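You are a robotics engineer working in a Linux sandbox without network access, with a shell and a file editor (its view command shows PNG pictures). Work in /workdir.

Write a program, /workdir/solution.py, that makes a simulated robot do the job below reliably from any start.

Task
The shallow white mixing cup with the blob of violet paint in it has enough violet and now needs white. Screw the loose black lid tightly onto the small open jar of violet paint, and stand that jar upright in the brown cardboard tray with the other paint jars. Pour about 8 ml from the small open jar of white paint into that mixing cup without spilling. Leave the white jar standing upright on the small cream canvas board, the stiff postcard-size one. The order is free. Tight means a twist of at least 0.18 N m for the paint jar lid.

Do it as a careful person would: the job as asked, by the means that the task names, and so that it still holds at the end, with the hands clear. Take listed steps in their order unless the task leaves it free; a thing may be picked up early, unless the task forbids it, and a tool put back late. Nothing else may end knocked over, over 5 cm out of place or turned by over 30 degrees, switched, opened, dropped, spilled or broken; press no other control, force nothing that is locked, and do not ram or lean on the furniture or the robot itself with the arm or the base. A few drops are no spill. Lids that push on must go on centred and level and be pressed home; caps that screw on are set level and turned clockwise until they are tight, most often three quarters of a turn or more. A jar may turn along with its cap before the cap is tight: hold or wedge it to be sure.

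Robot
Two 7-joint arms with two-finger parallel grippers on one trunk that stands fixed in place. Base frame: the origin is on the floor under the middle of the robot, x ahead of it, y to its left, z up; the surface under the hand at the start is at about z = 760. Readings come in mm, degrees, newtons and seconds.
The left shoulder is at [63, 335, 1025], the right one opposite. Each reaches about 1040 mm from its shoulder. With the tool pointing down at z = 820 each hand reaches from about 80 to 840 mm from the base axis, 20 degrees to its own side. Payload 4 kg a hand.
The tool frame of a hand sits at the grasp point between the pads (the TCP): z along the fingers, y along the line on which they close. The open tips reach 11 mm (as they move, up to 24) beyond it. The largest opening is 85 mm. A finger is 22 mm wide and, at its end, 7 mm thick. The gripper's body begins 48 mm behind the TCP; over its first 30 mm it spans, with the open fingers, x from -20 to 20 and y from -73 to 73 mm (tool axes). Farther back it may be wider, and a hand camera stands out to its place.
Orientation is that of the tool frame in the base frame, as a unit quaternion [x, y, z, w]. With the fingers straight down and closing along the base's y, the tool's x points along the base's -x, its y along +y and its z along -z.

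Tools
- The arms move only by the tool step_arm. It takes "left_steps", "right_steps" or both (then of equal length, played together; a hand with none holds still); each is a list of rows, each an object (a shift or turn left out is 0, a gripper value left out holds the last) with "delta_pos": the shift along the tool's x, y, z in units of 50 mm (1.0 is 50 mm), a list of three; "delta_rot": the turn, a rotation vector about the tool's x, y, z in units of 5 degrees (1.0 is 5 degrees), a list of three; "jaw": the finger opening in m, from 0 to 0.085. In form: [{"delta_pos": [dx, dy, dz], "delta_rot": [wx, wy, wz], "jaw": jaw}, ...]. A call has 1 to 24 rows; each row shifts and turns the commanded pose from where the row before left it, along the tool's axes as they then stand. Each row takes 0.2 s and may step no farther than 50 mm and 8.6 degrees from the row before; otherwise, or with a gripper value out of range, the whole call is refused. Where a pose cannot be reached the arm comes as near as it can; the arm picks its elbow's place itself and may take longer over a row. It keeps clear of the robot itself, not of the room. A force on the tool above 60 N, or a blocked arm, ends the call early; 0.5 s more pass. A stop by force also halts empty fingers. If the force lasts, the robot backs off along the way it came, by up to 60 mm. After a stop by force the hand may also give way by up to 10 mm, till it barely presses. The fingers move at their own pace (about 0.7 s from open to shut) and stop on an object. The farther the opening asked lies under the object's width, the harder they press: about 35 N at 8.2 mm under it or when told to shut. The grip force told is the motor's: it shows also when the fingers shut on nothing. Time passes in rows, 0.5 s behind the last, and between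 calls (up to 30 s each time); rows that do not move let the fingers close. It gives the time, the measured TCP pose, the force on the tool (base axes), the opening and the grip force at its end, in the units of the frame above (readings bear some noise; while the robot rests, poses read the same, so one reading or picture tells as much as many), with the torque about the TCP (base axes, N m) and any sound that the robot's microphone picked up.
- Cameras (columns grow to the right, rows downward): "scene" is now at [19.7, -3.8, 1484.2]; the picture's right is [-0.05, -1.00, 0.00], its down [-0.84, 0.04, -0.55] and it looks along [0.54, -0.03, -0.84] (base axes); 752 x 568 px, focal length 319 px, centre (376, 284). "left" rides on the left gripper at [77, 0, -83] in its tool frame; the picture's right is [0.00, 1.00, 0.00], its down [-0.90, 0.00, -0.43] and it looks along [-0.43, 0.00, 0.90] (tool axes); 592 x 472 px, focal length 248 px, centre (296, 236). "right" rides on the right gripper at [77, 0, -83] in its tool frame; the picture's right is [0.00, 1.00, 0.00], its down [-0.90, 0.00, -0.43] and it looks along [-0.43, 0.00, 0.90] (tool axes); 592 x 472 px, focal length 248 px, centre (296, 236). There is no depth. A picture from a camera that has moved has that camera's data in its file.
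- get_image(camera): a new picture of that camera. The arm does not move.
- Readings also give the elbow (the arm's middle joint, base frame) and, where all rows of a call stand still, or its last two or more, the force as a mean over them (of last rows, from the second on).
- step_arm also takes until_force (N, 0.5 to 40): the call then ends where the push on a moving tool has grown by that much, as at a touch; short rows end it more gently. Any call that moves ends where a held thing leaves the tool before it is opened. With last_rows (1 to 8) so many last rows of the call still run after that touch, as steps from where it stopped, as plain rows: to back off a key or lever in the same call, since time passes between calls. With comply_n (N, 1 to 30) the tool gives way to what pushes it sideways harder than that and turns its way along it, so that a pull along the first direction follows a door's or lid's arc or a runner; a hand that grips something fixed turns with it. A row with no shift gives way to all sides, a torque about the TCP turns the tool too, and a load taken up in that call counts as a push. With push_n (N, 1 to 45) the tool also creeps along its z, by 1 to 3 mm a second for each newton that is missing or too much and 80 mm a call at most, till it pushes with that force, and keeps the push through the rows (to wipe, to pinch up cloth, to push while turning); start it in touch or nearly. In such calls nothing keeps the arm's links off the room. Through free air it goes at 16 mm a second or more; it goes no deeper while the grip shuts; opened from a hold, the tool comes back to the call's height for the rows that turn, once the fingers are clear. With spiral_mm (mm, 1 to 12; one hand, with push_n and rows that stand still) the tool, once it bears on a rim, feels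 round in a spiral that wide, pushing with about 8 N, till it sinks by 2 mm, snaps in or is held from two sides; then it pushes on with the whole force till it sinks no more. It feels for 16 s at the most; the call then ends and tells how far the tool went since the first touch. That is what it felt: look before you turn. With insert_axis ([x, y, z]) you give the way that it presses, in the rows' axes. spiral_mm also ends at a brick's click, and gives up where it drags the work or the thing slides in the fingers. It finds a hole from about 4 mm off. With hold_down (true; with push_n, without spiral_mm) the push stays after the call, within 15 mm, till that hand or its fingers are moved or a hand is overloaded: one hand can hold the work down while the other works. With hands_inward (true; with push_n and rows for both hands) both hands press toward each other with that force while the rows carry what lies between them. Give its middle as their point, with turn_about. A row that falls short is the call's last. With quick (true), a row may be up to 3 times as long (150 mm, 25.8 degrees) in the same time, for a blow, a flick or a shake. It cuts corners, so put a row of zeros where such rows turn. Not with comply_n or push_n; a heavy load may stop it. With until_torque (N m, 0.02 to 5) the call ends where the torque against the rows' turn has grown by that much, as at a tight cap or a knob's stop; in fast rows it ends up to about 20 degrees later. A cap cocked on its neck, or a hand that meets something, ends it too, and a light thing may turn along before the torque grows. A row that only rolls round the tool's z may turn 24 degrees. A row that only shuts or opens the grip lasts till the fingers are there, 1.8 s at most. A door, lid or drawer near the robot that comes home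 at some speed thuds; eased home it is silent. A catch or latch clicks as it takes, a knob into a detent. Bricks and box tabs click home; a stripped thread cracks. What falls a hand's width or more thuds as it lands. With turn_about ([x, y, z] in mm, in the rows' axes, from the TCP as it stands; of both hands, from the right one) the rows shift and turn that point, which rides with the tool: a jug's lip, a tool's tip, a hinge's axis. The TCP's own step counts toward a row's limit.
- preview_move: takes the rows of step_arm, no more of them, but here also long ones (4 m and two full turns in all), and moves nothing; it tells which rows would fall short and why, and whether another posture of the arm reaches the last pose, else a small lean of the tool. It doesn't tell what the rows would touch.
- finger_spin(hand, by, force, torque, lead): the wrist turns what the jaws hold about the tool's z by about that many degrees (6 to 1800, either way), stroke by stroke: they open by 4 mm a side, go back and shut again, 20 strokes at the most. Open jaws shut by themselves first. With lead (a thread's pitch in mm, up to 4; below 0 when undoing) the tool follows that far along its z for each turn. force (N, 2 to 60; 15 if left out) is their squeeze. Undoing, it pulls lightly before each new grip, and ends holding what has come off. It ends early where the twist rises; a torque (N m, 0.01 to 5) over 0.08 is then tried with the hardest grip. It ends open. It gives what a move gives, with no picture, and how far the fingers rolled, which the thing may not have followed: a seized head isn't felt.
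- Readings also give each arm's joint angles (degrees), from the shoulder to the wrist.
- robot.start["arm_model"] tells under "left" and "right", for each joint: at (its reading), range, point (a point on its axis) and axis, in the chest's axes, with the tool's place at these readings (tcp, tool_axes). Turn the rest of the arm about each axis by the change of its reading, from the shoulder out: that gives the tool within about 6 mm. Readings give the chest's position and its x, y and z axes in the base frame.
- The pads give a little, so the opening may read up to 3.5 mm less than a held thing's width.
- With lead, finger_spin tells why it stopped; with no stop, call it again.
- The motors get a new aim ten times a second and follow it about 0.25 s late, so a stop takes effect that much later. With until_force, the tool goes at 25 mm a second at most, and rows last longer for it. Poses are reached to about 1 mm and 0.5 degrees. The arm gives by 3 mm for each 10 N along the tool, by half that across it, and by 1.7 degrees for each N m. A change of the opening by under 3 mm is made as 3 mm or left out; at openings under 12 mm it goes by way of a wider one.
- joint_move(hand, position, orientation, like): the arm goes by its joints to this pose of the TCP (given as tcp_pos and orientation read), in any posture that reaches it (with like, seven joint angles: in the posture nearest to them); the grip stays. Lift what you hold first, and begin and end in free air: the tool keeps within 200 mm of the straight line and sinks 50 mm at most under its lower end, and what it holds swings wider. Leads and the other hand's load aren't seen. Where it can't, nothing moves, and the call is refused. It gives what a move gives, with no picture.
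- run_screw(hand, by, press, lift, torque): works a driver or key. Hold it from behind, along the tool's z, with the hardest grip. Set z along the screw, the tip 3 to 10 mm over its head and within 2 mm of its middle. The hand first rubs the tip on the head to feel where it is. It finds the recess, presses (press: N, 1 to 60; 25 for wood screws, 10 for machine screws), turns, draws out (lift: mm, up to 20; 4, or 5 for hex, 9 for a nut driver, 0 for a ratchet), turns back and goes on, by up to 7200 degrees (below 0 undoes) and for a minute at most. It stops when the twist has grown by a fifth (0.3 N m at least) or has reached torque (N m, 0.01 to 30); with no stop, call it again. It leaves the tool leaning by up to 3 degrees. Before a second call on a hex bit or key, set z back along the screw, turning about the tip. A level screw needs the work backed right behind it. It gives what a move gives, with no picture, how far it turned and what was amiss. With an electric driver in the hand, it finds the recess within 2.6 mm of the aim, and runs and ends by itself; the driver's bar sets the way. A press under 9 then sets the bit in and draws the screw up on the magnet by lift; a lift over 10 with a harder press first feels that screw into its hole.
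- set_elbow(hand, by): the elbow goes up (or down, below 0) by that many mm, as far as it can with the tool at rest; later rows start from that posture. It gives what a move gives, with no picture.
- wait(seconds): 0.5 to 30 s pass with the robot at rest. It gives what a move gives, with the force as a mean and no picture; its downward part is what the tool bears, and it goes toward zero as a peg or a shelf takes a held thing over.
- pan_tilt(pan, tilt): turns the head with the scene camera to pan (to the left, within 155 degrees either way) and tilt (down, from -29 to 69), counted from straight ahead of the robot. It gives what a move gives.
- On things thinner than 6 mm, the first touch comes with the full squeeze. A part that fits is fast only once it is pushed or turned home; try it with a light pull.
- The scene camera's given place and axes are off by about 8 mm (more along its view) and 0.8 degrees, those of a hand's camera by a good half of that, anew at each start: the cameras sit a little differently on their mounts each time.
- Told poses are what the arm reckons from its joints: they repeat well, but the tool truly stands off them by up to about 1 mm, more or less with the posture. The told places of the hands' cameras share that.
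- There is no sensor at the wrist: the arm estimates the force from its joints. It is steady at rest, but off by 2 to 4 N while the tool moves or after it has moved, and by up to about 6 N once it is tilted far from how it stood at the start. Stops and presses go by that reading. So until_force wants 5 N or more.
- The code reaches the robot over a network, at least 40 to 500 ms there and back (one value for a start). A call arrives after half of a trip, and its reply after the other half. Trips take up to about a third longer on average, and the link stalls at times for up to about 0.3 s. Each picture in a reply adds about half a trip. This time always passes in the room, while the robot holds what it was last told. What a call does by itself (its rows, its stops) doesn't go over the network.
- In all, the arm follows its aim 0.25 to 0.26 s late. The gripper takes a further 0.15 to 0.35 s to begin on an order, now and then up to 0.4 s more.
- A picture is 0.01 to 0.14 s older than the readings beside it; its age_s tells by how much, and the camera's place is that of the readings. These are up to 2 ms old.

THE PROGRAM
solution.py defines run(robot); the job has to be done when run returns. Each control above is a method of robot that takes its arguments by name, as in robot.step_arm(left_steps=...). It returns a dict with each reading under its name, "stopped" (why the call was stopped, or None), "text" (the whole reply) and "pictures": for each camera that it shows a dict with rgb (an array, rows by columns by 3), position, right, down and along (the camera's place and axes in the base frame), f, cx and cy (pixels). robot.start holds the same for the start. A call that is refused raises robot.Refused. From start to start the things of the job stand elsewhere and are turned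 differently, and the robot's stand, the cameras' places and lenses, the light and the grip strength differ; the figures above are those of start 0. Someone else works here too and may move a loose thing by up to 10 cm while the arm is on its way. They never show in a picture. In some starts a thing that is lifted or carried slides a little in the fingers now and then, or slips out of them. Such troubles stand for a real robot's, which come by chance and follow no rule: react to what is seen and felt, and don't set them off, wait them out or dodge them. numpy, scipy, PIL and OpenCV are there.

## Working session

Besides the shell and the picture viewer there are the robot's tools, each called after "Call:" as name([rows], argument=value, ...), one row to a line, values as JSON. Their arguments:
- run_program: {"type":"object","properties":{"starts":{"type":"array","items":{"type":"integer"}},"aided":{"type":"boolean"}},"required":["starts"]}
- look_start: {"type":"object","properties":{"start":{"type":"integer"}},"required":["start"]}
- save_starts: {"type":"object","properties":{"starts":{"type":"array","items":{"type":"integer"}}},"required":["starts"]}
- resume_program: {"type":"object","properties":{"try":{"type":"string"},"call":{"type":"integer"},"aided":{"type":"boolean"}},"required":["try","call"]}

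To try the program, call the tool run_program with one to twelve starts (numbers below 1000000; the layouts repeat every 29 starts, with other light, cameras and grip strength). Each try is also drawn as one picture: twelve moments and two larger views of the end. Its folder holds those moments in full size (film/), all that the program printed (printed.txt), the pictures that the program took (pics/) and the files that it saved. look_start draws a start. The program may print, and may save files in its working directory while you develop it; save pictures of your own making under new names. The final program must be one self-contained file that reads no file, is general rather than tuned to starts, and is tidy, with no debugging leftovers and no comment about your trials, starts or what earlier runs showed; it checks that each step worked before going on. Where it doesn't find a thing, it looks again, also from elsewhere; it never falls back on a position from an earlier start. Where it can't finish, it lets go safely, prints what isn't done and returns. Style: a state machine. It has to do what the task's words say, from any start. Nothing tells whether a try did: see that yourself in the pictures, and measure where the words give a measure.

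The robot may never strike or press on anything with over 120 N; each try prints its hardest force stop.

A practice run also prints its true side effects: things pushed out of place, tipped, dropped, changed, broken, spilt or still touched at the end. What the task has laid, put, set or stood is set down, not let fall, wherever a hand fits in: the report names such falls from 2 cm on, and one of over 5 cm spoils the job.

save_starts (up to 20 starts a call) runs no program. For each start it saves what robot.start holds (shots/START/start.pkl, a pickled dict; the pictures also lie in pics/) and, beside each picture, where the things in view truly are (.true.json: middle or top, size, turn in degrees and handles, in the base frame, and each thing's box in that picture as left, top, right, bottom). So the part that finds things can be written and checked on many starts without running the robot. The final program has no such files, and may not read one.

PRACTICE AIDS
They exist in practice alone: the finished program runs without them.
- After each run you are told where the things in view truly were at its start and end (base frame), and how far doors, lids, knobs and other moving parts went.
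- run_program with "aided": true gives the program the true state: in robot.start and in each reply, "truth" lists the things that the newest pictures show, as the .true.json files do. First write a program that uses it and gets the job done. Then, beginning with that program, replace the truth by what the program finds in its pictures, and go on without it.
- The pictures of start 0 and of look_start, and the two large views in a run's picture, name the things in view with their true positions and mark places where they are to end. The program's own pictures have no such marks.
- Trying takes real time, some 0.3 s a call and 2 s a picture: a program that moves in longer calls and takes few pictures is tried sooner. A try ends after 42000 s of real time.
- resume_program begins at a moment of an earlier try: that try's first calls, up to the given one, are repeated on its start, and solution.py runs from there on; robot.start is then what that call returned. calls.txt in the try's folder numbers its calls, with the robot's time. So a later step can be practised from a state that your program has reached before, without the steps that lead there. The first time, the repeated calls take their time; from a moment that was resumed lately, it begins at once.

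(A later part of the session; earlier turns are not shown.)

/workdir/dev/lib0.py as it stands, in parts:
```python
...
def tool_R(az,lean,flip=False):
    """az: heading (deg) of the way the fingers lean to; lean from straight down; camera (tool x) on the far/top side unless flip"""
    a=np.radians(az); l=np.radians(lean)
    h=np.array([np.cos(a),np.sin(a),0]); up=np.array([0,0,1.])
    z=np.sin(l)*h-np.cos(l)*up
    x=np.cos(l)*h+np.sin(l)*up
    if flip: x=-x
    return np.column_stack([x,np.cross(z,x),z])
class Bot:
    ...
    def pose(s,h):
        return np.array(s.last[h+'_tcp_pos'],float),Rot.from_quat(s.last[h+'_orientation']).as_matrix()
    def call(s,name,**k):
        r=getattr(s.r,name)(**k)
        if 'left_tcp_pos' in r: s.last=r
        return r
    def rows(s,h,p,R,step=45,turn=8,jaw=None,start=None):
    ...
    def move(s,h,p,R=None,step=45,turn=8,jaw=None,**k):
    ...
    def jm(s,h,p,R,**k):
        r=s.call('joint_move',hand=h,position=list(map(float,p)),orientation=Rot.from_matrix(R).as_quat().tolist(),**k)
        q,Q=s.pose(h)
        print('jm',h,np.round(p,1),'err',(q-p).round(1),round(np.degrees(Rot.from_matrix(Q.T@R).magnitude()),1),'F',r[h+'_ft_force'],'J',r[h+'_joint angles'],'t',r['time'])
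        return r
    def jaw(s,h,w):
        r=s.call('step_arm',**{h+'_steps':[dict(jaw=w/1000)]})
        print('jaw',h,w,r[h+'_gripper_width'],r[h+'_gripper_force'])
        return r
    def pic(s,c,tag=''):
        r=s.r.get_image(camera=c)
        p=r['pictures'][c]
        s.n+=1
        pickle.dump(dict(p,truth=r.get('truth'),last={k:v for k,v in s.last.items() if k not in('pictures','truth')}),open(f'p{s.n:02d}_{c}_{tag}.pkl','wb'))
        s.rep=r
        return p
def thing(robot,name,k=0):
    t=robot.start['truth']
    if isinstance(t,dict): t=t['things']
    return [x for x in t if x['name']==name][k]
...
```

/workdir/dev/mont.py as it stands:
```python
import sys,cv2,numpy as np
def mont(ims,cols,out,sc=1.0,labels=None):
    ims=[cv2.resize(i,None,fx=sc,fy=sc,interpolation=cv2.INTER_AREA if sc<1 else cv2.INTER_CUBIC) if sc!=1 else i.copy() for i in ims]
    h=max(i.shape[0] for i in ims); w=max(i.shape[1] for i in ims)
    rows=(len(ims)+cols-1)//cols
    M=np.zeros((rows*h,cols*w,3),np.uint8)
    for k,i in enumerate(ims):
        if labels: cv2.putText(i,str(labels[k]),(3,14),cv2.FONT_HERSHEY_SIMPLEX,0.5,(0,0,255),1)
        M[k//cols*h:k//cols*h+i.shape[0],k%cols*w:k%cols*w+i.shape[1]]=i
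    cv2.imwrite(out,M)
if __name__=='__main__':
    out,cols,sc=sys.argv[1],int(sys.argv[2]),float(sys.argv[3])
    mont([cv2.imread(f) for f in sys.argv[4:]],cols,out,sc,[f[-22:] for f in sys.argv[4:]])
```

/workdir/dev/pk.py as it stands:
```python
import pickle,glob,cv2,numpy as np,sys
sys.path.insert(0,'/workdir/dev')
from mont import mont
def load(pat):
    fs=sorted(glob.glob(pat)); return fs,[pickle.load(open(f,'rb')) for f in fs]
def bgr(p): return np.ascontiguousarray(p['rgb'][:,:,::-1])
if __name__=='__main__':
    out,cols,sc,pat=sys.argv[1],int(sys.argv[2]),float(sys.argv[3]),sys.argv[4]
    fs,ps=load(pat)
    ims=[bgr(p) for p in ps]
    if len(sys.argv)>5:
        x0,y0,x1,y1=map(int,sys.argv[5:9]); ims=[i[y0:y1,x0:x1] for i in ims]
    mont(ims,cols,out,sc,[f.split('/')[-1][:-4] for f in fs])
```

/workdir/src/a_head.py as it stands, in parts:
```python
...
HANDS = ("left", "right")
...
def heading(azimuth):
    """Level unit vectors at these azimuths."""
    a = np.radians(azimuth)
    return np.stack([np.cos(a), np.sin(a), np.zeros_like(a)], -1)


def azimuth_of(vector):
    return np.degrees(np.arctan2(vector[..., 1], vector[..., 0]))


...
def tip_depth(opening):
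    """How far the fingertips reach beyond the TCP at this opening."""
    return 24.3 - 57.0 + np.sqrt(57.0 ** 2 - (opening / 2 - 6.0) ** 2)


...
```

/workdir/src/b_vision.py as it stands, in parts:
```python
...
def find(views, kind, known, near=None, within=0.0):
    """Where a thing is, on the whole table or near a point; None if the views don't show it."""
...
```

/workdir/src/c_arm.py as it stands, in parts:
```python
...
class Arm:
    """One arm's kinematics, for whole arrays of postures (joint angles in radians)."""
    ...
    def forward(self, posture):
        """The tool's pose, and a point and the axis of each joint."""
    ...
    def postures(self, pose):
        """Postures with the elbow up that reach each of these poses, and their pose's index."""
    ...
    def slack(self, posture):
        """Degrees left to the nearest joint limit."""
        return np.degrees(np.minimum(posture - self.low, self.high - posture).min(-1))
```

```bash
cd /workdir; cat > dev/e4.py <<'EOF'
def enter(b,arm,h,p,R,want):
    q,_=arm.postures((np.array([p],float),R[None]))
    k=np.argmax(np.minimum(arm.slack(q),45)+arm.forward(q)[1][:,3,2]/30)
    b.jm(h,p,R,like=np.degrees(q[k]).tolist())
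def rep(b,tag,r):
    t=r['text']; i=t.find('time')
    extra=[l for l in t.split('\n') if not any(l.startswith(k) for k in('left_','right_','chest','head','time'))]
    R=b.pose('left')[1]
    print(tag,'z',round(r['left_tcp_pos'][2]-760,1),'az',round(azimuth_of(R[:,0]),1),'w',r['left_gripper_width'],r['left_gripper_force'],'F',r['left_ft_force'],'T',r['left_ft_torque'],'RT',r['right_ft_torque'],'t',r['time'],r['stopped'],extra)
def run(robot):
    b=Bot(robot); arms={h:Arm(robot.start,h) for h in HANDS}
    v=np.array(thing(robot,'violet paint jar')['centre']); v[2]=760
    tr=robot.start['truth']; tr=tr['things'] if isinstance(tr,dict) else tr
    l=np.array([x['centre'] for x in tr if x['name']=='paint jar lid' and x['centre'][2]<770][0]); l[2]=760
    mode={497:'own',523:'spin',453:'off'}[int(round(v[0]))]; print('MODE',mode)
    az=85
    R=tool_R(az,75); g=v+[0,0,14]-R[:,2]*17; h=heading(np.array(az*1.))
    b.move('left',[400,450,1050])
    enter(b,arms['right'],'right',g-h*55+[0,0,150],R,0)
    b.move('right',g-h*55+[0,0,10],R,jaw=55); b.pic('right','pre')
    b.move('right',g+[0,0,2],R,step=15); b.move('right',g,R,step=15)
    b.jaw('right',0); b.pic('right','held')
    Rv=tool_R(az,0); tip=tip_depth(29)
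    enter(b,arms['left'],'left',l+[0,0,180],Rv,0)
    b.move('left',l+[0,0,80],Rv,jaw=45); b.pic('left','overlid')
    b.move('left',l+[0,0,tip+3.5],Rv,step=15); b.move('left',l+[0,0,tip+3.5],Rv); b.jaw('left',0); b.pic('left','lid')
    z0=b.pose('left')[0][2]-760
    b.move('left',l+[0,0,100],Rv); b.pic('left','lifted')
    o=np.array([1.5,1.5,0]) if mode=='off' else np.zeros(3)
    Ra=tool_R(az+40,0) if mode!='spin' else Rv
    b.move('left',v+o+[0,0,100],Ra); b.pic('left','overjar')
    b.move('left',v+o+[0,0,z0+44],Ra,step=15); b.move('left',v+o+[0,0,z0+44],Ra); b.pic('left','above'); b.pic('right','above')
    r=b.move('left',v+o+[0,0,z0+26],Ra,step=2,until_force=6); rep(b,'seat z0=%.1f'%z0,r); b.pic('right','seat')
    r=b.call('wait',seconds=0.5); rep(b,'wait',r)
    if mode=='spin':
        for k in range(3):
            r=b.call('finger_spin',hand='left',by=540,force=20,torque=0.25,lead=3); rep(b,'spin',r); b.pic('right','spin')
    else:
        for k in range(9):
            thr=0.25 if k<7 else 0.5
            r=b.call('step_arm',left_steps=[dict(delta_rot=[0,0,1])]*16,push_n=6,until_torque=thr); rep(b,'stroke%d'%k,r)
            r=b.call('wait',seconds=0.5); rep(b,'  wait',r); b.pic('right','s%d'%k)
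            p=b.pose('left')[0]
            b.call('step_arm',left_steps=[dict(jaw=0.04)])
            p=b.pose('left')[0]
            r=b.call('step_arm',left_steps=b.rows('left',np.r_[v[:2]+o[:2],p[2]],Ra)); rep(b,'  back',r)
            r=b.call('step_arm',left_steps=[dict(jaw=0)]); rep(b,'  shut',r)
        b.jaw('left',45)
    b.move('left',v+[0,0,160],Rv); b.pic('right','end')
    print([x for x in b.rep['truth'] if 'violet' in x['name'] or 'lid' in x['name']])
    b.jaw('right',55); b.move('right',g-h*55+[0,0,10],R); b.move('right',g-h*55+[0,0,100],R)
EOF
cat dev/lib0.py src/a_head.py src/c_arm.py dev/e4.py > solution.py
```

```text
(no output)
```

Call:
run_program(starts=[13,18,2], aided=true)

```text
start 13: the program ran to its end; ended at 190 s after 86 calls; force stops 0; side effects: none; picture: runs/006_start13/film.png
truly, at the start (base frame, mm): violet paint jar middle [497.0, 95.0, 779.0], turned 152.0 degrees; paint tray top [819.0, 33.0, 761.0], turned -15.0 degrees; white paint jar middle [363.0, 304.0, 779.0], turned -1.0 degrees; mixing cup middle [320.0, 201.0, 775.0], turned -177.0 degrees; postcard-size canvas board middle [250.0, -24.0, 762.0], turned -6.0 degrees; blank drawing sheet middle [545.0, 385.0, 760.0], its own corners [[464.0, 484.0, 760.0], [479.0, 275.0, 760.0], [626.0, 285.0, 760.0], [612.0, 495.0, 760.0]], 100% lying open; desk fan vanes middle [793.0, 537.0, 1025.0], turned to 0.0 degrees (shut 0.0, open 180.0); bottle cap middle [520.0, 200.0, 766.0], turned -90.0 degrees; grass painting middle [561.0, -1.0, 760.0], its own corners [[487.0, 103.0, 760.0], [490.0, -108.0, 760.0], [638.0, -105.0, 760.0], [637.0, 105.0, 760.0]], 100% lying open; pen cap middle [625.0, 593.0, 766.0], turned 5.0 degrees; paint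 jar lid middle [600.0, 190.0, 765.0], turned -90.0 degrees
truly, at the end (base frame, mm): violet paint jar middle [491.0, 145.0, 779.0], turned 149.0 degrees; paint tray top [819.0, 33.0, 761.0], turned -15.0 degrees; white paint jar middle [363.0, 304.0, 779.0], turned -1.0 degrees; mixing cup middle [320.0, 201.0, 775.0], turned -177.0 degrees; postcard-size canvas board middle [250.0, -24.0, 762.0], turned -6.0 degrees; paint jar lid middle [549.0, 61.0, 769.0], turned 91.0 degrees; grass painting middle [556.0, -19.0, 762.0], its own corners [[531.0, 103.0, 760.0], [448.0, -87.0, 760.0], [584.0, -145.0, 760.0], [669.0, 47.0, 760.0]], 100% lying open; bottle cap middle [520.0, 200.0, 766.0], turned -90.0 degrees; paint jar lid middle [740.0, 26.0, 796.0], turned -7.0 degrees; green paint jar middle [740.0, 26.0, 781.0], turned -7.0 degrees; paint jar lid middle [753.0, 78.0, 796.0], turned -3.0 degrees; black paint jar middle [753.0, 78.0, 781.0], turned -3.0 degrees; paint jar lid middle [788.0, 13.0, 796.0], turned -29.0 degrees; red paint jar middle [788.0, 13.0, 781.0], turned -29.0 degrees; paint jar lid middle [802.0, 65.0, 796.0], turned -37.0 degrees; blank drawing sheet middle [545.0, 385.0, 760.0], its own corners [[464.0, 484.0, 760.0], [479.0, 275.0, 760.0], [626.0, 285.0, 760.0], [612.0, 495.0, 760.0]], 100% lying open
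truly, parts that move: desk fan vanes turns from 0 (shut) to 180 (open) degrees: 0 at the start, 0 to 0 on the way, 0 at the end
0.0]"]
  shut z 24.0 az 124.5 w 31.5 10.9 F [-5.5, -1.2, 5.7] T [0.2, 0.34, 0.02] RT [0.09, -0.05, -0.05] t 141.1 None ["left joints allow a turn about the tool's z of: [360.0, -70.0]"]
stroke7 z 24.1 az 45.0 w 31.5 10.4 F [1.9, 2.8, 5.9] T [0.04, -0.05, 0.05] RT [0.13, -0.11, 0.31] t 144.9 None ["left joints allow a turn about the tool's z of: [300.0, -150.0]"]
  wait z 24.1 az 45.0 w 31.5 10.6 F [1.9, 2.8, 6.1] T [0.04, -0.05, 0.05] RT [0.1, -0.11, 0.31] t 146.0 None []
  back z 22.9 az 124.7 w 46.0 0.4 F [-1.7, 1.9, 4.0] T [-0.04, -0.1, 0.11] RT [0.2, 0.04, 0.15] t 155.4 None ["left joints allow a turn about the tool's z of: [360.0, -70.0]"]
  shut z 23.9 az 124.5 w 31.5 10.8 F [-6.9, -0.4, 8.5] T [0.04, 0.05, 0.04] RT [0.01, 0.01, -0.01] t 161.1 None ["left joints allow a turn about the tool's z of: [360.0, -70.0]"]
stroke8 z 24.1 az 44.9 w 31.5 10.9 F [2.8, 1.8, 5.6] T [0.07, 0.08, 0.13] RT [-0.03, -0.03, 0.12] t 164.9 None ["left joints allow a turn about the tool's z of: [300.0, -150.0]"]
  wait z 24.1 az 44.9 w 31.5 10.9 F [2.5, 1.7, 6.3] T [0.1, 0.07, 0.13] RT [0.17, -0.05, 0.08] t 166.1 None []
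  back z 23.3 az 124.7 w 46.0 1.1 F [-1.6, 3.1, 5.2] T [0.0, 0.01, -0.05] RT [0.17, -0.13, -0.24] t 175.8 None ["left joints allow a turn about the tool's z of: [360.0, -70.0]"]
  shut z 24.0 az 124.5 w 31.5 10.9 F [-7.1, 1.4, 8.5] T [-0.11, 0.13, -0.05] RT [-0.04, -0.2, -0.19] t 181.4 None ["left joints allow a turn about the tool's z of: [360.0, -70.0]"]
jaw left 45 50.2 0.4
move left [497.  95. 920.] err [ 4.1  0.8 -5.5] 0.3 F [0.9, -1.0, -0.7] J [40.6, 33.2, 20.2, 87.6, -12.2, 61.5, -102.8] t 186.4 []
[{'name': 'violet paint jar', 'centre': [490.0, 145.0, 779.0], 'size': [31.0, 31.0, 38.0], 'yaw': 149.0, 'tilt': 1, 'foot_top_z': [760.0, 799.0]}, {'name': 'paint jar lid', 'centre': [526.0, 104.0, 769.0], 'size': [29.0, 29.0, 10.0], 'yaw': 104.0, 'tilt': 166, 'foot_top_z': [760.0, 779.0]}, {'name': 'paint jar lid', 'centre': [753.0, 78.0, 796.0], 'size': [29.0, 29.0, 10.0], 'yaw': -3.0, 'tilt': 0, 'foot_top_z': [791.0, 801.0]}, {'name': 'paint jar lid', 'centre': [802.0, 65.0, 796.0], 'size': [29.0, 29.0, 10.0], 'yaw': -37.0, 'tilt': 0, 'foot_top_z': [791.0, 801.0]}]
jaw right 55 55.1 0.1
move right [490.8  23.9 788.4] err [-0.8  0.6  1.4] 0.4 F [0.1, -0.8, 0.5] J [-8.7, 71.7, -23.1, 108.4, 86.0, -53.1, 0.5] t 189.3 []
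move right [490.8  23.9 878.4] err [ 0.3 -1.  -0.7] 0.4 F [1.3, -2.8, -3.0] J [-10.2, 59.5, -25.7, 112.1, 88.5, -52.4, -10.2] t 190.3 []

start 18: the program ran to its end; ended at 119 s after 37 calls; force stops 0; side effects: none; picture: runs/006_start18/film.png
truly, at the start (base frame, mm): violet paint jar middle [523.0, 101.0, 779.0], turned 95.0 degrees; paint tray top [860.0, 14.0, 761.0], turned 74.0 degrees; white paint jar middle [405.0, 186.0, 779.0], turned -1.0 degrees; mixing cup middle [367.0, -38.0, 775.0], turned -169.0 degrees; postcard-size canvas board middle [416.0, -198.0, 762.0], turned -15.0 degrees; bottle cap middle [570.0, 150.0, 766.0], turned -90.0 degrees; grass painting middle [611.0, -50.0, 760.0], its own corners [[537.0, 53.0, 760.0], [540.0, -158.0, 760.0], [688.0, -154.0, 760.0], [687.0, 55.0, 760.0]], 100% lying open; spare mixing cup middle [610.0, -355.0, 775.0], turned -50.0 degrees; paint jar lid middle [650.0, 140.0, 765.0], turned -90.0 degrees; blank drawing sheet middle [595.0, 335.0, 760.0], its own corners [[514.0, 435.0, 760.0], [529.0, 225.0, 760.0], [676.0, 235.0, 760.0], [661.0, 445.0, 760.0]], 100% lying open
truly, at the end (base frame, mm): violet paint jar middle [523.0, 104.0, 779.0], turned 97.0 degrees; paint tray top [860.0, 14.0, 761.0], turned 74.0 degrees; white paint jar middle [405.0, 186.0, 779.0], turned -1.0 degrees; mixing cup middle [367.0, -38.0, 775.0], turned -169.0 degrees; postcard-size canvas board middle [416.0, -198.0, 762.0], turned -15.0 degrees; paint jar lid middle [523.0, 104.0, 795.0], turned -75.0 degrees; bottle cap middle [570.0, 150.0, 766.0], turned -90.0 degrees; grass painting middle [611.0, -50.0, 760.0], its own corners [[537.0, 53.0, 760.0], [540.0, -158.0,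 760.0], [688.0, -154.0, 760.0], [687.0, 55.0, 760.0]], 100% lying open; blank drawing sheet middle [595.0, 335.0, 760.0], its own corners [[514.0, 435.0, 760.0], [529.0, 225.0, 760.0], [676.0, 235.0, 760.0], [661.0, 445.0, 760.0]], 100% lying open; paint jar lid middle [813.0, -50.0, 796.0], turned 86.0 degrees; paint jar lid middle [827.0, -2.0, 796.0], turned 52.0 degrees; black paint jar middle [813.0, -50.0, 781.0], turned 86.0 degrees; pink paint jar middle [827.0, -2.0, 781.0], turned 52.0 degrees; small bottle cap middle [828.0, 171.0, 769.0], turned -10.0 degrees; pen drawer middle [454.0, 330.0, 656.0], slid to 0.0 (shut 0.0, open 320.0); wide bottle cap middle [828.0, 218.0, 768.0], turned -50.0 degrees
truly, parts that move: pen drawer slides from 0 (shut) to 320 (open) mm: 0 at the start, 0 to 0 on the way, 0 at the end; desk fan vanes turns from 0 (shut) to 180 (open) degrees: 0 at the start, 0 to 0 on the way, 0 at the end
hand): the force on the tool changed by as much as was asked; the commanded pose now lies on the row's line, as far along as the tool got
move left [523.  101.  813.7] err [ 0.2  0.2 12. ] 0.2 F [0.0, 2.4, -0.5] J [27.0, 41.3, 1.7, 89.5, -1.7, 49.1, -109.7] t 44.6 []
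seat z0=27.7 z 65.7 az 85.1 w 29.1 25.2 F [0.0, 2.4, -0.5] T [-0.4, -0.12, 0.13] RT [0.05, -0.03, -0.22] t 44.6 stopped in row 5 (left hand): the force on the tool changed by as much as was asked; the commanded pose now lies on the row's line, as far along as the tool got ["left joints allow a turn about the tool's z of: [330.0, -110.0]", "stopped in row 5 (left hand): the force on the tool changed by as much as was asked; the commanded pose now lies on the row's line, as far along as the tool got"]
wait z 65.7 az 85.1 w 29.1 24.9 F [-0.5, 1.6, -0.6] T [-0.28, -0.2, 0.07] RT [0.18, 0.15, -0.14] t 45.7 None []
spin z 62.8 az -95.0 w 43.7 0.1 F [-0.4, 0.1, -0.4] T [-0.22, 0.0, 0.13] RT [0.16, 0.02, -0.08] t 82.6 None ['fingers rolled: 540.0', 'strokes: 4']
spin z 62.7 az -83.4 w 42.9 0.0 F [-1.5, 1.2, -0.9] T [-0.42, -0.28, 0.05] RT [0.49, 0.07, -0.06] t 108.9 the twist at the wrist rose to the torque asked for ['fingers rolled: 143.0', 'strokes: 4', 'stopped: the twist at the wrist rose to the torque asked for']
spin z 64.8 az -83.4 w 0.0 19.6 F [-1.4, 1.2, -1.4] T [-0.32, -0.26, 0.14] RT [0.24, -0.03, -0.21] t 110.5 the grip shut on nothing ['fingers rolled: 0.0', 'strokes: 0', 'stopped: the grip shut on nothing']
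move left [523. 101. 920.] err [ 0.2 -0.4 -0.4] 0.3 F [-2.3, -0.1, -1.3] J [37.5, 34.7, 18.8, 83.7, -11.9, 63.4, -101.7] t 115.6 []
[{'name': 'violet paint jar', 'centre': [523.0, 104.0, 779.0], 'size': [31.0, 31.0, 38.0], 'yaw': 97.0, 'tilt': 1, 'foot_top_z': [760.0, 798.0]}, {'name': 'paint jar lid', 'centre': [522.0, 104.0, 795.0], 'size': [29.0, 29.0, 10.0], 'yaw': -75.0, 'tilt': 1, 'foot_top_z': [789.0, 801.0]}, {'name': 'paint jar lid', 'centre': [827.0, -2.0, 796.0], 'size': [29.0, 29.0, 10.0], 'yaw': 52.0, 'tilt': 0, 'foot_top_z': [791.0, 801.0]}, {'name': 'paint jar lid', 'centre': [813.0, -50.0, 796.0], 'size': [29.0, 29.0, 10.0], 'yaw': 86.0, 'tilt': 0, 'foot_top_z': [791.0, 801.0]}]
jaw right 55 54.9 0.0
move right [516.8  29.9 788.4] err [-0.4  0.   0.9] 0.2 F [-0.9, 0.2, -1.6] J [-7.8, 72.0, -23.2, 103.2, 88.9, -52.6, -5.7] t 117.9 []
move right [516.8  29.9 878.4] err [-0.2 -0.8 -0.6] 0.4 F [-1.1, -3.8, -4.7] J [-9.0, 59.8, -25.3, 107.2, 90.9, -51.9, -15.4] t 118.9 []

start 2: the program ran to its end; ended at 143 s after 86 calls; force stops 0; side effects: none; picture: runs/006_start2/film.png
truly, at the start (base frame, mm): violet paint jar middle [453.0, 170.0, 779.0], turned 96.0 degrees; paint tray top [847.0, -37.0, 761.0], turned -7.0 degrees; white paint jar middle [222.0, 227.0, 779.0], turned 114.0 degrees; mixing cup middle [351.0, -42.0, 775.0], turned 77.0 degrees; postcard-size canvas board middle [263.0, -174.0, 762.0], turned -18.0 degrees; bottle cap middle [520.0, 200.0, 766.0], turned -90.0 degrees; paint jar lid middle [600.0, 190.0, 765.0], turned -90.0 degrees; blank drawing sheet middle [545.0, 385.0, 760.0], its own corners [[464.0, 484.0, 760.0], [479.0, 275.0, 760.0], [626.0, 285.0, 760.0], [612.0, 495.0, 760.0]], 100%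 lying open; spare mixing cup middle [560.0, -305.0, 775.0], turned -50.0 degrees; grass painting middle [561.0, -1.0, 760.0], its own corners [[487.0, 103.0, 760.0], [490.0, -108.0, 760.0], [638.0, -105.0, 760.0], [637.0, 105.0, 760.0]], 100% lying open; water jar middle [720.0, -255.0, 804.0], turned -90.0 degrees; round paintbrush middle [572.0, -400.0, 771.0], turned 0.0 degrees
truly, at the end (base frame, mm): 
truly, parts that move: desk fan vanes turns from 0 (shut) to 180 (open) degrees: 0 at the start, 0 to 0 on the way, 0 at the end
hand): the held thing left the tool; the commanded pose is now the measured one']
  wait z 61.6 az 86.4 w 0.0 26.5 F [0.0, -0.9, 0.4] T [0.03, 0.04, -0.1] RT [0.06, 0.15, 0.11] t 112.7 None []
  back z 61.7 az 124.8 w 40.0 0.1 F [-0.6, 1.1, -0.4] T [-0.03, -0.28, 0.07] RT [0.06, 0.14, 0.1] t 116.1 None ["left joints allow a turn about the tool's z of: [360.0, -90.0]"]
  shut z 61.7 az 124.8 w 0.0 26.8 F [0.2, 0.6, -0.5] T [-0.03, -0.19, 0.07] RT [-0.02, 0.17, 0.08] t 117.6 None ["left joints allow a turn about the tool's z of: [360.0, -90.0]"]
stroke7 z 61.6 az 120.8 w 0.0 29.8 F [0.0, 0.7, -0.2] T [-0.14, -0.21, -0.07] RT [-0.03, 0.1, -0.08] t 118.7 stopped in row 3 (left hand): the held thing left the tool; the commanded pose is now the measured one ["left joints allow a turn about the tool's z of: [360.0, -90.0]", 'stopped in row 3 (left hand): the held thing left the tool; the commanded pose is now the measured one']
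  wait z 61.6 az 120.8 w 0.0 29.7 F [0.0, 0.9, -0.5] T [-0.13, -0.19, -0.08] RT [-0.04, 0.1, -0.09] t 119.8 None []
  back z 61.5 az 125.1 w 40.0 0.1 F [-0.9, 0.5, -0.9] T [0.1, -0.15, 0.05] RT [-0.03, 0.1, -0.09] t 122.4 None ["left joints allow a turn about the tool's z of: [360.0, -90.0]"]
  shut z 61.6 az 125.0 w 0.0 30.0 F [-0.9, 1.1, -1.0] T [-0.14, -0.08, 0.09] RT [-0.01, 0.11, -0.06] t 123.9 None ["left joints allow a turn about the tool's z of: [360.0, -90.0]"]
stroke8 z 61.6 az 45.0 w 0.0 27.0 F [-1.2, -1.0, 4.0] T [-0.04, -0.13, 0.09] RT [0.1, 0.13, -0.08] t 127.8 None ["left joints allow a turn about the tool's z of: [300.0, -170.0]"]
  wait z 61.6 az 45.0 w 0.0 26.7 F [-1.1, -1.1, 3.7] T [-0.04, -0.13, 0.09] RT [0.07, 0.13, -0.09] t 128.9 None []
  back z 59.9 az 125.0 w 40.0 0.3 F [0.3, 2.7, 0.5] T [-0.01, 0.19, -0.19] RT [0.24, -0.01, -0.36] t 133.3 None ["left joints allow a turn about the tool's z of: [360.0, -90.0]"]
  shut z 61.3 az 125.3 w 0.0 26.7 F [2.3, 1.1, 2.6] T [0.1, -0.06, 0.01] RT [0.17, 0.07, -0.27] t 135.0 None ["left joints allow a turn about the tool's z of: [360.0, -90.0]"]
jaw left 45 44.9 0.2
move left [453. 170. 920.] err [-0.9  0.  -1.4] 0.5 F [0.6, 1.2, 0.6] J [34.5, 23.6, 17.2, 102.7, -8.4, 54.7, -98.4] t 138.7 []
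[]
jaw right 55 55.6 0.1
move right [446.8  98.9 788.4] err [-0.4 -0.1  0.8] 0.2 F [1.7, 3.3, 1.5] J [3.5, 71.4, -22.1, 112.7, 69.5, -55.7, 10.0] t 141.5 []
move right [446.8  98.9 878.4] err [ 0.2 -0.2 -1. ] 0.4 F [-0.1, -0.2, -1.2] J [1.8, 58.6, -25.3, 117.2, 70.2, -52.5, 0.7] t 142.6 []
```

```bash
cd /workdir; for s in 13 2; do echo == $s; cut -c1-190 runs/006_start$s/printed.txt | sed 's/J \[.*//; s/\["left joints.*//' | sed -n 2,36p; done; echo; cut -c1-150 runs/006_start18/printed.txt | sed 's/J \[.*//' | sed -n 2,20p
```

```text
== 13
move left [ 400.  450. 1050.] err [-0.2  0.4  0.1] 0.1 F [-0.1, -0.4, -0.4] 
jm right [490.8  23.9 928.4] err [-0.6  0.4 -0.3] 0.2 F [1.6, -2.2, -2.9] 
move right [490.8  23.9 788.4] err [ 1.1 -0.7  1. ] 0.1 F [-0.5, -4.2, 0.5] 
move right [495.6  78.6 780.4] err [ 2.1 -4.   5.2] 2.5 F [0.6, -11.5, 13.8] 
move right [495.6  78.6 778.4] err [ 3.3 -3.6  7.7] 2.2 F [2.1, -17.1, 29.0] 
jaw right 0 0.0 22.1
jm left [600. 190. 940.] err [ 0.  -0.4  0.3] 0.4 F [0.4, 0.2, -1.0] 
move left [600. 190. 840.] err [-0.6 -0.8  0.2] 0.4 F [0.7, -0.4, -0.7] 
move left [600.  190.  787.2] err [ 0.   1.  -0.5] 0.4 F [0.9, -0.7, -0.2] 
move left [600.  190.  787.2] err [ 0.  -0.3  0.2] 0.2 F [0.5, 0.7, -0.3] 
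jaw left 0 29.3 26.9
move left [600. 190. 860.] err [ 0.  -0.4 -0.9] 0.2 F [0.1, -0.7, -0.4] 
move left [497.  95. 860.] err [ 0.6  1.1 -0.2] 0.4 F [0.3, 0.0, -1.3] 
move left [497.   95.  832.2] err [-1.  -0.8 -0.1] 0.5 F [0.9, -0.4, -1.1] 
move left [497.   95.  832.2] err [0.5 0.5 0.1] 0.4 F [-0.7, -1.2, -0.9] 
STOPPED stopped in row 8 (left hand): the force on the tool changed by as much as was asked; the commanded pose now lies on the row's line, as far along as the tool got
move left [497.   95.  814.2] err [0.5 0.1 8.6] 0.1 F [0.5, -0.7, -0.6] 
seat z0=28.2 z 62.8 az 125.1 w 29.3 27.2 F [0.5, -0.7, -0.6] T [0.2, -0.02, -0.03] RT [0.15, -0.02, 0.14] t 34.9 stopped in row 8 (left hand): the force on the tool changed by as much as was
wait z 63.0 az 125.1 w 29.3 27.2 F [0.3, -0.6, -0.6] T [0.2, -0.02, -0.03] RT [0.15, -0.04, 0.16] t 36.3 None []
stroke0 z 60.4 az 45.5 w 29.3 26.4 F [5.0, 0.4, 5.1] T [0.08, -0.23, 0.13] RT [0.05, -0.23, 0.04] t 42.5 None 
  wait z 60.5 az 45.5 w 29.3 26.4 F [5.0, 0.4, 4.9] T [0.09, -0.23, 0.13] RT [0.02, -0.23, 0.04] t 43.7 None []
  back z 57.0 az 125.2 w 39.9 0.1 F [0.3, -0.3, -0.6] T [0.12, 0.08, -0.02] RT [0.45, -0.18, 0.03] t 49.4 None 
  shut z 57.5 az 125.1 w 0.0 21.1 F [-0.6, -0.1, 1.3] T [0.11, 0.14, -0.03] RT [0.3, -0.13, -0.11] t 51.0 None 
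stroke1 z 52.4 az 45.3 w 0.0 21.1 F [-0.8, 2.6, 5.7] T [0.1, -0.04, 0.13] RT [0.04, -0.13, -0.1] t 56.5 None 
  wait z 52.3 az 45.3 w 0.0 21.1 F [-0.9, 2.6, 5.9] T [0.11, -0.04, 0.13] RT [0.05, -0.13, -0.11] t 57.6 None []
  back z 48.6 az 124.8 w 39.9 0.1 F [-0.3, 0.3, -0.5] T [0.02, 0.07, 0.13] RT [0.29, -0.21, -0.11] t 62.2 None 
  shut z 48.8 az 123.8 w 29.6 27.0 F [-3.7, -0.6, -1.0] T [0.05, 0.12, -0.42] RT [0.15, -0.19, 0.26] t 67.8 None 
stroke2 z 45.9 az 75.5 w 12.2 27.3 F [0.3, 0.3, -1.2] T [0.16, -0.09, 0.09] RT [0.14, -0.1, -0.08] t 71.2 stopped in row 11 (left hand): the torque grew by the amount asked; the commanded po
  wait z 46.3 az 75.5 w 12.2 27.1 F [0.8, 0.1, -0.6] T [0.15, -0.06, 0.1] RT [0.1, -0.12, -0.09] t 72.4 None []
  back z 45.8 az 125.0 w 40.3 0.2 F [0.4, 0.2, -0.3] T [0.06, 0.02, 0.02] RT [0.15, -0.11, -0.04] t 75.9 None 
  shut z 45.7 az 124.2 w 25.5 26.7 F [-3.5, -0.9, 1.0] T [0.11, 0.24, -0.33] RT [0.19, -0.02, 0.32] t 81.5 None 
stroke3 z 43.2 az 85.9 w 12.2 26.7 F [-0.5, -0.5, -1.3] T [0.22, 0.04, 0.0] RT [0.3, -0.08, 0.17] t 84.0 stopped in row 9 (left hand): the torque grew by the amount asked; the commanded pose
  wait z 43.4 az 85.9 w 12.2 26.9 F [-0.7, -0.6, -0.8] T [0.19, 0.04, -0.01] RT [0.31, -0.12, 0.14] t 85.2 None []
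  back z 43.9 az 124.8 w 40.3 0.3 F [0.0, 0.6, -0.2] T [0.07, -0.06, -0.06] RT [0.39, -0.08, 0.15] t 88.5 None 
  shut z 44.0 az 124.1 w 23.9 27.1 F [-4.5, -1.0, -0.1] T [0.03, 0.13, -0.21] RT [0.28, 0.0, 0.21] t 94.1 None 
== 2
move left [ 400.  450. 1050.] err [0.  0.5 0.2] 0.3 F [0.3, 2.1, 0.5] 
jm right [446.8  98.9 928.4] err [ 0.2 -0.4  0.3] 0.2 F [1.3, -0.1, -0.3] 
move right [446.8  98.9 788.4] err [0.1 0.9 0.9] 0.2 F [-0.2, 0.9, 5.9] 
move right [451.6 153.6 780.4] err [ 2.6 -4.6  5.1] 2.4 F [0.8, -8.4, 16.4] 
move right [451.6 153.6 778.4] err [ 3.4 -3.8  7.8] 2.0 F [0.8, -15.7, 30.4] 
jaw right 0 30.4 36.5
jm left [600. 190. 940.] err [ 0.1 -0.1  0.7] 0.3 F [-0.2, 1.1, 0.6] 
move left [600. 190. 840.] err [-0.2 -0.3  0. ] 0.3 F [-0.2, 0.5, 0.9] 
move left [600.  190.  787.2] err [ 0.4  0.9 -1. ] 0.1 F [-0.7, 0.5, 0.3] 
move left [600.  190.  787.2] err [-0.5 -0.5  0.5] 0.1 F [-0.7, -0.5, 0.4] 
jaw left 0 29.2 37.3
move left [600. 190. 860.] err [-0.7 -0.3 -0.5] 0.2 F [0.2, 1.5, 0.8] 
move left [454.5 171.5 860. ] err [-0.4  0.6  0.3] 0.2 F [1.5, -0.1, 1.3] 
move left [454.5 171.5 832. ] err [ 0.4 -0.5  0. ] 0.1 F [0.0, 1.1, 0.3] 
move left [454.5 171.5 832. ] err [-0.2  0.2  0. ] 0.3 F [0.3, 0.9, 0.6] 
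STOPPED stopped in row 6 (left hand): the force on the tool changed by as much as was asked; the commanded pose now lies on the row's line, as far along as the tool got
move left [454.5 171.5 814. ] err [ 0.  -0.3 12.2] 0.6 F [-0.9, 0.3, 0.9] 
seat z0=28.0 z 66.2 az 124.7 w 29.2 36.8 F [-0.9, 0.3, 0.9] T [-0.04, -0.2, 0.0] RT [-0.24, 0.17, -0.02] t 45.4 stopped in row 6 (left hand): the force on the tool changed by as much as was 
wait z 66.0 az 124.8 w 29.2 36.6 F [-0.6, 0.3, 0.3] T [0.0, -0.13, 0.1] RT [-0.13, 0.22, 0.15] t 46.8 None []
stroke0 z 65.9 az 44.8 w 29.2 36.8 F [-0.1, 1.0, 6.1] T [0.0, 0.19, 0.09] RT [-0.03, 0.07, -0.21] t 50.7 None 
  wait z 65.9 az 44.8 w 29.2 36.8 F [0.2, 1.2, 6.2] T [0.01, 0.18, 0.08] RT [0.01, 0.04, -0.11] t 51.9 None []
  back z 62.6 az 125.0 w 40.0 0.2 F [-0.3, -0.4, -0.5] T [0.16, 0.0, -0.01] RT [0.3, -0.01, -0.02] t 56.8 None 
  shut z 62.6 az 125.0 w 0.0 29.4 F [-0.3, -0.3, -0.6] T [0.15, 0.02, 0.01] RT [0.31, -0.09, -0.31] t 58.2 None 
stroke1 z 61.4 az 44.9 w 0.0 26.4 F [1.0, -1.0, 6.1] T [-0.14, -0.06, -0.02] RT [0.15, 0.05, 0.06] t 62.9 None 
  wait z 61.4 az 44.9 w 0.0 26.4 F [1.2, -1.0, 6.2] T [-0.13, -0.07, 0.02] RT [0.11, 0.05, 0.03] t 64.0 None []
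  back z 59.6 az 125.0 w 40.4 1.3 F [-3.9, 3.3, 4.2] T [-0.05, 0.04, -0.21] RT [0.04, 0.17, 0.18] t 69.0 None 
  shut z 61.4 az 125.3 w 0.0 26.2 F [-1.4, -0.3, 6.5] T [0.03, 0.14, 0.08] RT [0.01, 0.0, -0.24] t 70.5 None 
stroke2 z 61.5 az 120.0 w 0.0 27.4 F [-0.2, 1.7, -0.3] T [-0.23, -0.1, 0.0] RT [-0.17, -0.04, -0.25] t 71.7 stopped in row 3 (left hand): the held thing left the tool; the commanded pose is 
  wait z 61.6 az 119.7 w 0.0 27.6 F [-0.3, 1.9, -0.8] T [-0.21, -0.09, -0.01] RT [-0.15, -0.02, -0.24] t 72.8 None []
  back z 61.8 az 125.1 w 40.0 0.1 F [-1.4, -0.3, -1.4] T [0.1, -0.37, -0.08] RT [-0.14, -0.05, -0.26] t 75.4 None 
  shut z 61.8 az 125.2 w 0.0 30.0 F [-1.1, -0.7, -1.5] T [0.17, -0.29, 0.0] RT [-0.14, -0.04, -0.26] t 76.9 None 
stroke3 z 61.4 az 45.2 w 0.0 26.8 F [-1.3, -1.8, 5.5] T [0.04, -0.25, -0.11] RT [-0.15, -0.05, -0.34] t 81.5 None 
  wait z 61.4 az 45.2 w 0.0 27.1 F [-1.3, -1.6, 5.8] T [0.03, -0.21, -0.09] RT [-0.14, -0.03, -0.34] t 82.7 None []
  back z 60.2 az 125.3 w 40.0 0.2 F [-0.3, 3.2, 3.8] T [-0.15, 0.12, -0.04] RT [-0.14, 0.03, -0.14] t 87.9 None 
  shut z 61.4 az 125.4 w 0.0 27.2 F [-0.9, 1.8, 6.0] T [-0.29, 0.03, -0.08] RT [-0.2, 0.13, 0.16] t 89.4 None 

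move left [ 400.  450. 1050.] err [ 0.1 -0.2  0.5] 0.2 F [-0.4, 0.3, -1.6] 
jm right [516.8  29.9 928.4] err [-0.2  0.1 -0.2] 0.2 F [-0.4, -1.7, -4.2] 
move right [516.8  29.9 788.4] err [0.7 0.3 0.8] 0.2 F [-0.6, -2.5, -0.5] 
move right [521.6  84.6 780.4] err [ 1.8 -3.9  5.3] 2.3 F [-2.5, -11.2, 11.8] 
move right [521.6  84.6 778.4] err [ 3.2 -2.9  8. ] 2.0 F [-1.4, -17.1, 25.6] 
jaw right 0 30.7 24.9
jm left [650. 140. 940.] err [0.3 0.  0.8] 0.2 F [0.0, 1.9, -1.5] 
move left [650. 140. 840.] err [-0.3 -1.  -0.5] 0.2 F [-0.5, 0.0, -0.1] 
move left [650.  140.  787.2] err [ 0.2  0.3 -0.6] 0.6 F [0.0, 0.8, 0.1] 
move left [650.  140.  787.2] err [0.5 0.1 0.5] 0.2 F [-1.2, 2.3, -0.8] 
jaw left 0 29.1 24.9
move left [650. 140. 860.] err [0.1 0.5 0.3] 0.2 F [0.2, 2.0, -2.7] 
move left [523. 101. 860.] err [-0.2 -0.6 -0.5] 0.4 F [0.7, -0.7, -0.1] 
move left [523.  101.  831.7] err [ 0.7 -0.8  0.8] 0.3 F [0.6, -0.5, 0.8] 
move left [523.  101.  831.7] err [-0.9  0.9 -0.2] 0.2 F [-0.2, 0.3, -0.7] 
STOPPED stopped in row 5 (left hand): the force on the tool changed by as much as was asked; the commanded pose now lies on the row's line, as far alo
move left [523.  101.  813.7] err [ 0.2  0.2 12. ] 0.2 F [0.0, 2.4, -0.5] 
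seat z0=27.7 z 65.7 az 85.1 w 29.1 25.2 F [0.0, 2.4, -0.5] T [-0.4, -0.12, 0.13] RT [0.05, -0.03, -0.22] t 44.6 stopped in row 5 (left hand): the forc
wait z 65.7 az 85.1 w 29.1 24.9 F [-0.5, 1.6, -0.6] T [-0.28, -0.2, 0.07] RT [0.18, 0.15, -0.14] t 45.7 None []
```

```bash
cd /workdir; ls runs/006_start18/*.pkl; python3 dev/pk.py dev/a.png 4 0.65 'runs/006_start18/p*.pkl'
```

```text
runs/006_start18/p01_right_pre.pkl
runs/006_start18/p02_right_held.pkl
runs/006_start18/p03_left_overlid.pkl
runs/006_start18/p04_left_lid.pkl
runs/006_start18/p05_left_lifted.pkl
runs/006_start18/p06_left_overjar.pkl
runs/006_start18/p07_left_above.pkl
runs/006_start18/p08_right_above.pkl
runs/006_start18/p09_right_seat.pkl
runs/006_start18/p10_right_spin.pkl
runs/006_start18/p11_right_spin.pkl
runs/006_start18/p12_right_spin.pkl
runs/006_start18/p13_right_end.pkl
```

View /workdir/dev/a.png

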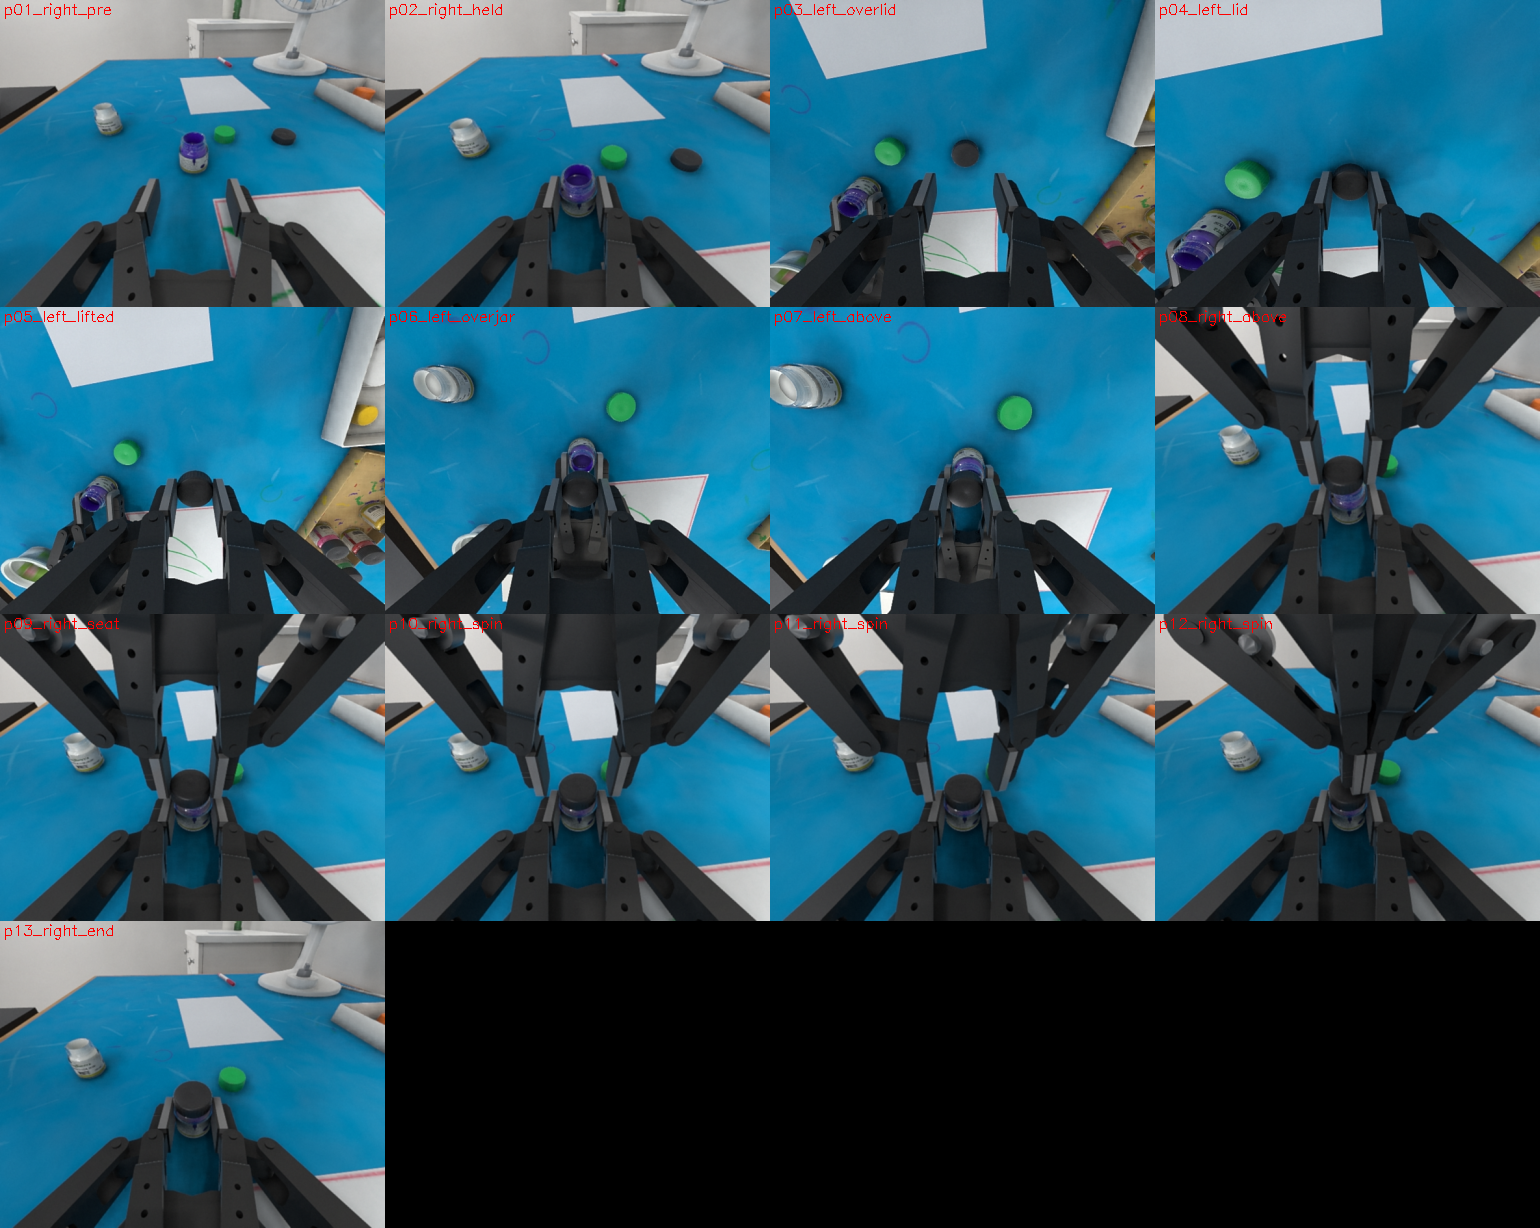

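```bash
cd /workdir; cat > dev/q.py <<'EOF'
import sys; sys.path.insert(0,'dev')
from pk import *
from scipy.spatial.transform import Rotation as Rot
for s in(13,18,2):
    fs,ps=load(f'runs/006_start{s}/p*.pkl')
    for f,p in list(zip(fs,ps))[:13]:
        l=p['last']; R=Rot.from_quat(l['right_orientation']).as_matrix()
        o=[(t['name'][:6],t['centre'],t['yaw'],t['tilt']) for t in p['truth'] if t['name']=='violet paint jar' or (t['name']=='paint jar lid' and t['centre'][0]<680)]
        if 'right' in f: print(s,f.split('/')[-1][:-4],*( [l['right_tcp_pos'],round(np.degrees(np.arccos(-R[2,2])),1),round(np.degrees(R[2,1]),1),l['right_ft_force'],l['right_ft_torque']] if f[-8:] in('_pre.pkl','held.pkl') else []),o)
EOF
python3 dev/q.py; python3 - <<'EOF'
import sys; sys.path.insert(0,'/workdir/dev')
from pk import *
ims=[];lab=[]
for s,ks in((13,(0,1)),(2,(1,7,8,9,10,11)),(18,(1,8,9,12))):
    fs,ps=load(f'/workdir/runs/006_start{s}/p*.pkl')
    for k in ks: ims.append(bgr(ps[k])[190:360,216:386]); lab.append(str(s)+fs[k].split('/')[-1][:-4])
mont(ims,6,'/workdir/dev/a.png',1.5,lab)
EOF
```

```text
13 p01_right_pre [491.9, 23.2, 789.4] 74.9 0.1 [-0.5, -4.2, 0.5] [0.19, -0.18, -0.07] [('violet', [497.0, 95.0, 779.0], 153.0, 0), ('paint ', [600.0, 190.0, 765.0], -90.0, 0)]
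13 p02_right_held [498.5, 75.4, 785.7] 72.6 0.3 [1.5, -17.0, 29.1] [-3.0, 0.63, 0.59] [('violet', [499.0, 144.0, 779.0], 154.0, 0), ('paint ', [600.0, 190.0, 765.0], -90.0, 0)]
13 p08_right_above [('violet', [499.0, 145.0, 779.0], 154.0, 0), ('paint ', [497.0, 96.0, 809.0], -50.0, 0)]
13 p09_right_seat [('violet', [499.0, 144.0, 779.0], 154.0, 0), ('paint ', [497.0, 95.0, 800.0], -50.0, 0)]
13 p10_right_s0 [('violet', [499.0, 144.0, 779.0], 153.0, 0), ('paint ', [502.0, 96.0, 797.0], -129.0, 3)]
13 p11_right_s1 [('violet', [499.0, 143.0, 779.0], 153.0, 0), ('paint ', [521.0, 120.0, 766.0], 117.0, 180)]
13 p12_right_s2 [('violet', [499.0, 141.0, 779.0], 153.0, 0), ('paint ', [520.0, 117.0, 766.0], 117.0, 180)]
13 p13_right_s3 [('violet', [498.0, 138.0, 779.0], 153.0, 0), ('paint ', [520.0, 114.0, 766.0], 117.0, 180)]
18 p01_right_pre [517.5, 30.2, 789.2] 74.9 0.0 [-0.6, -2.5, -0.5] [0.16, 0.26, -0.07] [('violet', [523.0, 101.0, 779.0], 95.0, 0), ('paint ', [650.0, 140.0, 765.0], -90.0, 0)]
18 p02_right_held [524.4, 82.8, 786.5] 73.1 0.2 [-3.9, -20.3, 30.1] [-3.68, 0.87, 0.01] [('violet', [526.0, 102.0, 779.0], 96.0, 0), ('paint ', [650.0, 140.0, 765.0], -90.0, 0)]
18 p08_right_above [('violet', [526.0, 103.0, 779.0], 96.0, 0), ('paint ', [522.0, 102.0, 809.0], -90.0, 0)]
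18 p09_right_seat [('violet', [525.0, 104.0, 779.0], 96.0, 0), ('paint ', [523.0, 101.0, 803.0], -90.0, 0)]
18 p10_right_spin [('violet', [526.0, 103.0, 779.0], 96.0, 0), ('paint ', [526.0, 103.0, 796.0], 94.0, 0)]
18 p11_right_spin [('violet', [526.0, 103.0, 779.0], 97.0, 1), ('paint ', [526.0, 103.0, 795.0], -74.0, 1)]
18 p12_right_spin [('violet', [523.0, 104.0, 779.0], 97.0, 1), ('paint ', [523.0, 104.0, 795.0], -75.0, 1)]
18 p13_right_end [('violet', [523.0, 104.0, 779.0], 97.0, 1), ('paint ', [522.0, 104.0, 795.0], -75.0, 1)]
2 p01_right_pre [446.9, 99.8, 789.3] 74.9 0.0 [-0.2, 0.9, 5.9] [-0.48, 0.04, -0.11] [('violet', [453.0, 170.0, 779.0], 96.0, 0), ('paint ', [600.0, 190.0, 765.0], -90.0, 0)]
2 p02_right_held [454.5, 151.3, 786.2] 73.0 0.1 [0.9, -10.2, 26.5] [-2.57, 0.62, -0.01] [('violet', [456.0, 172.0, 779.0], 97.0, 0), ('paint ', [600.0, 190.0, 765.0], -90.0, 0)]
2 p08_right_above [('violet', [456.0, 173.0, 779.0], 97.0, 0), ('paint ', [455.0, 171.0, 809.0], -50.0, 0)]
2 p09_right_seat [('violet', [456.0, 173.0, 779.0], 97.0, 0), ('paint ', [454.0, 171.0, 803.0], -50.0, 0)]
2 p10_right_s0 [('violet', [456.0, 172.0, 779.0], 97.0, 0), ('paint ', [455.0, 172.0, 803.0], -130.0, 1)]
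2 p11_right_s1 []
2 p12_right_s2 []
2 p13_right_s3 []
```

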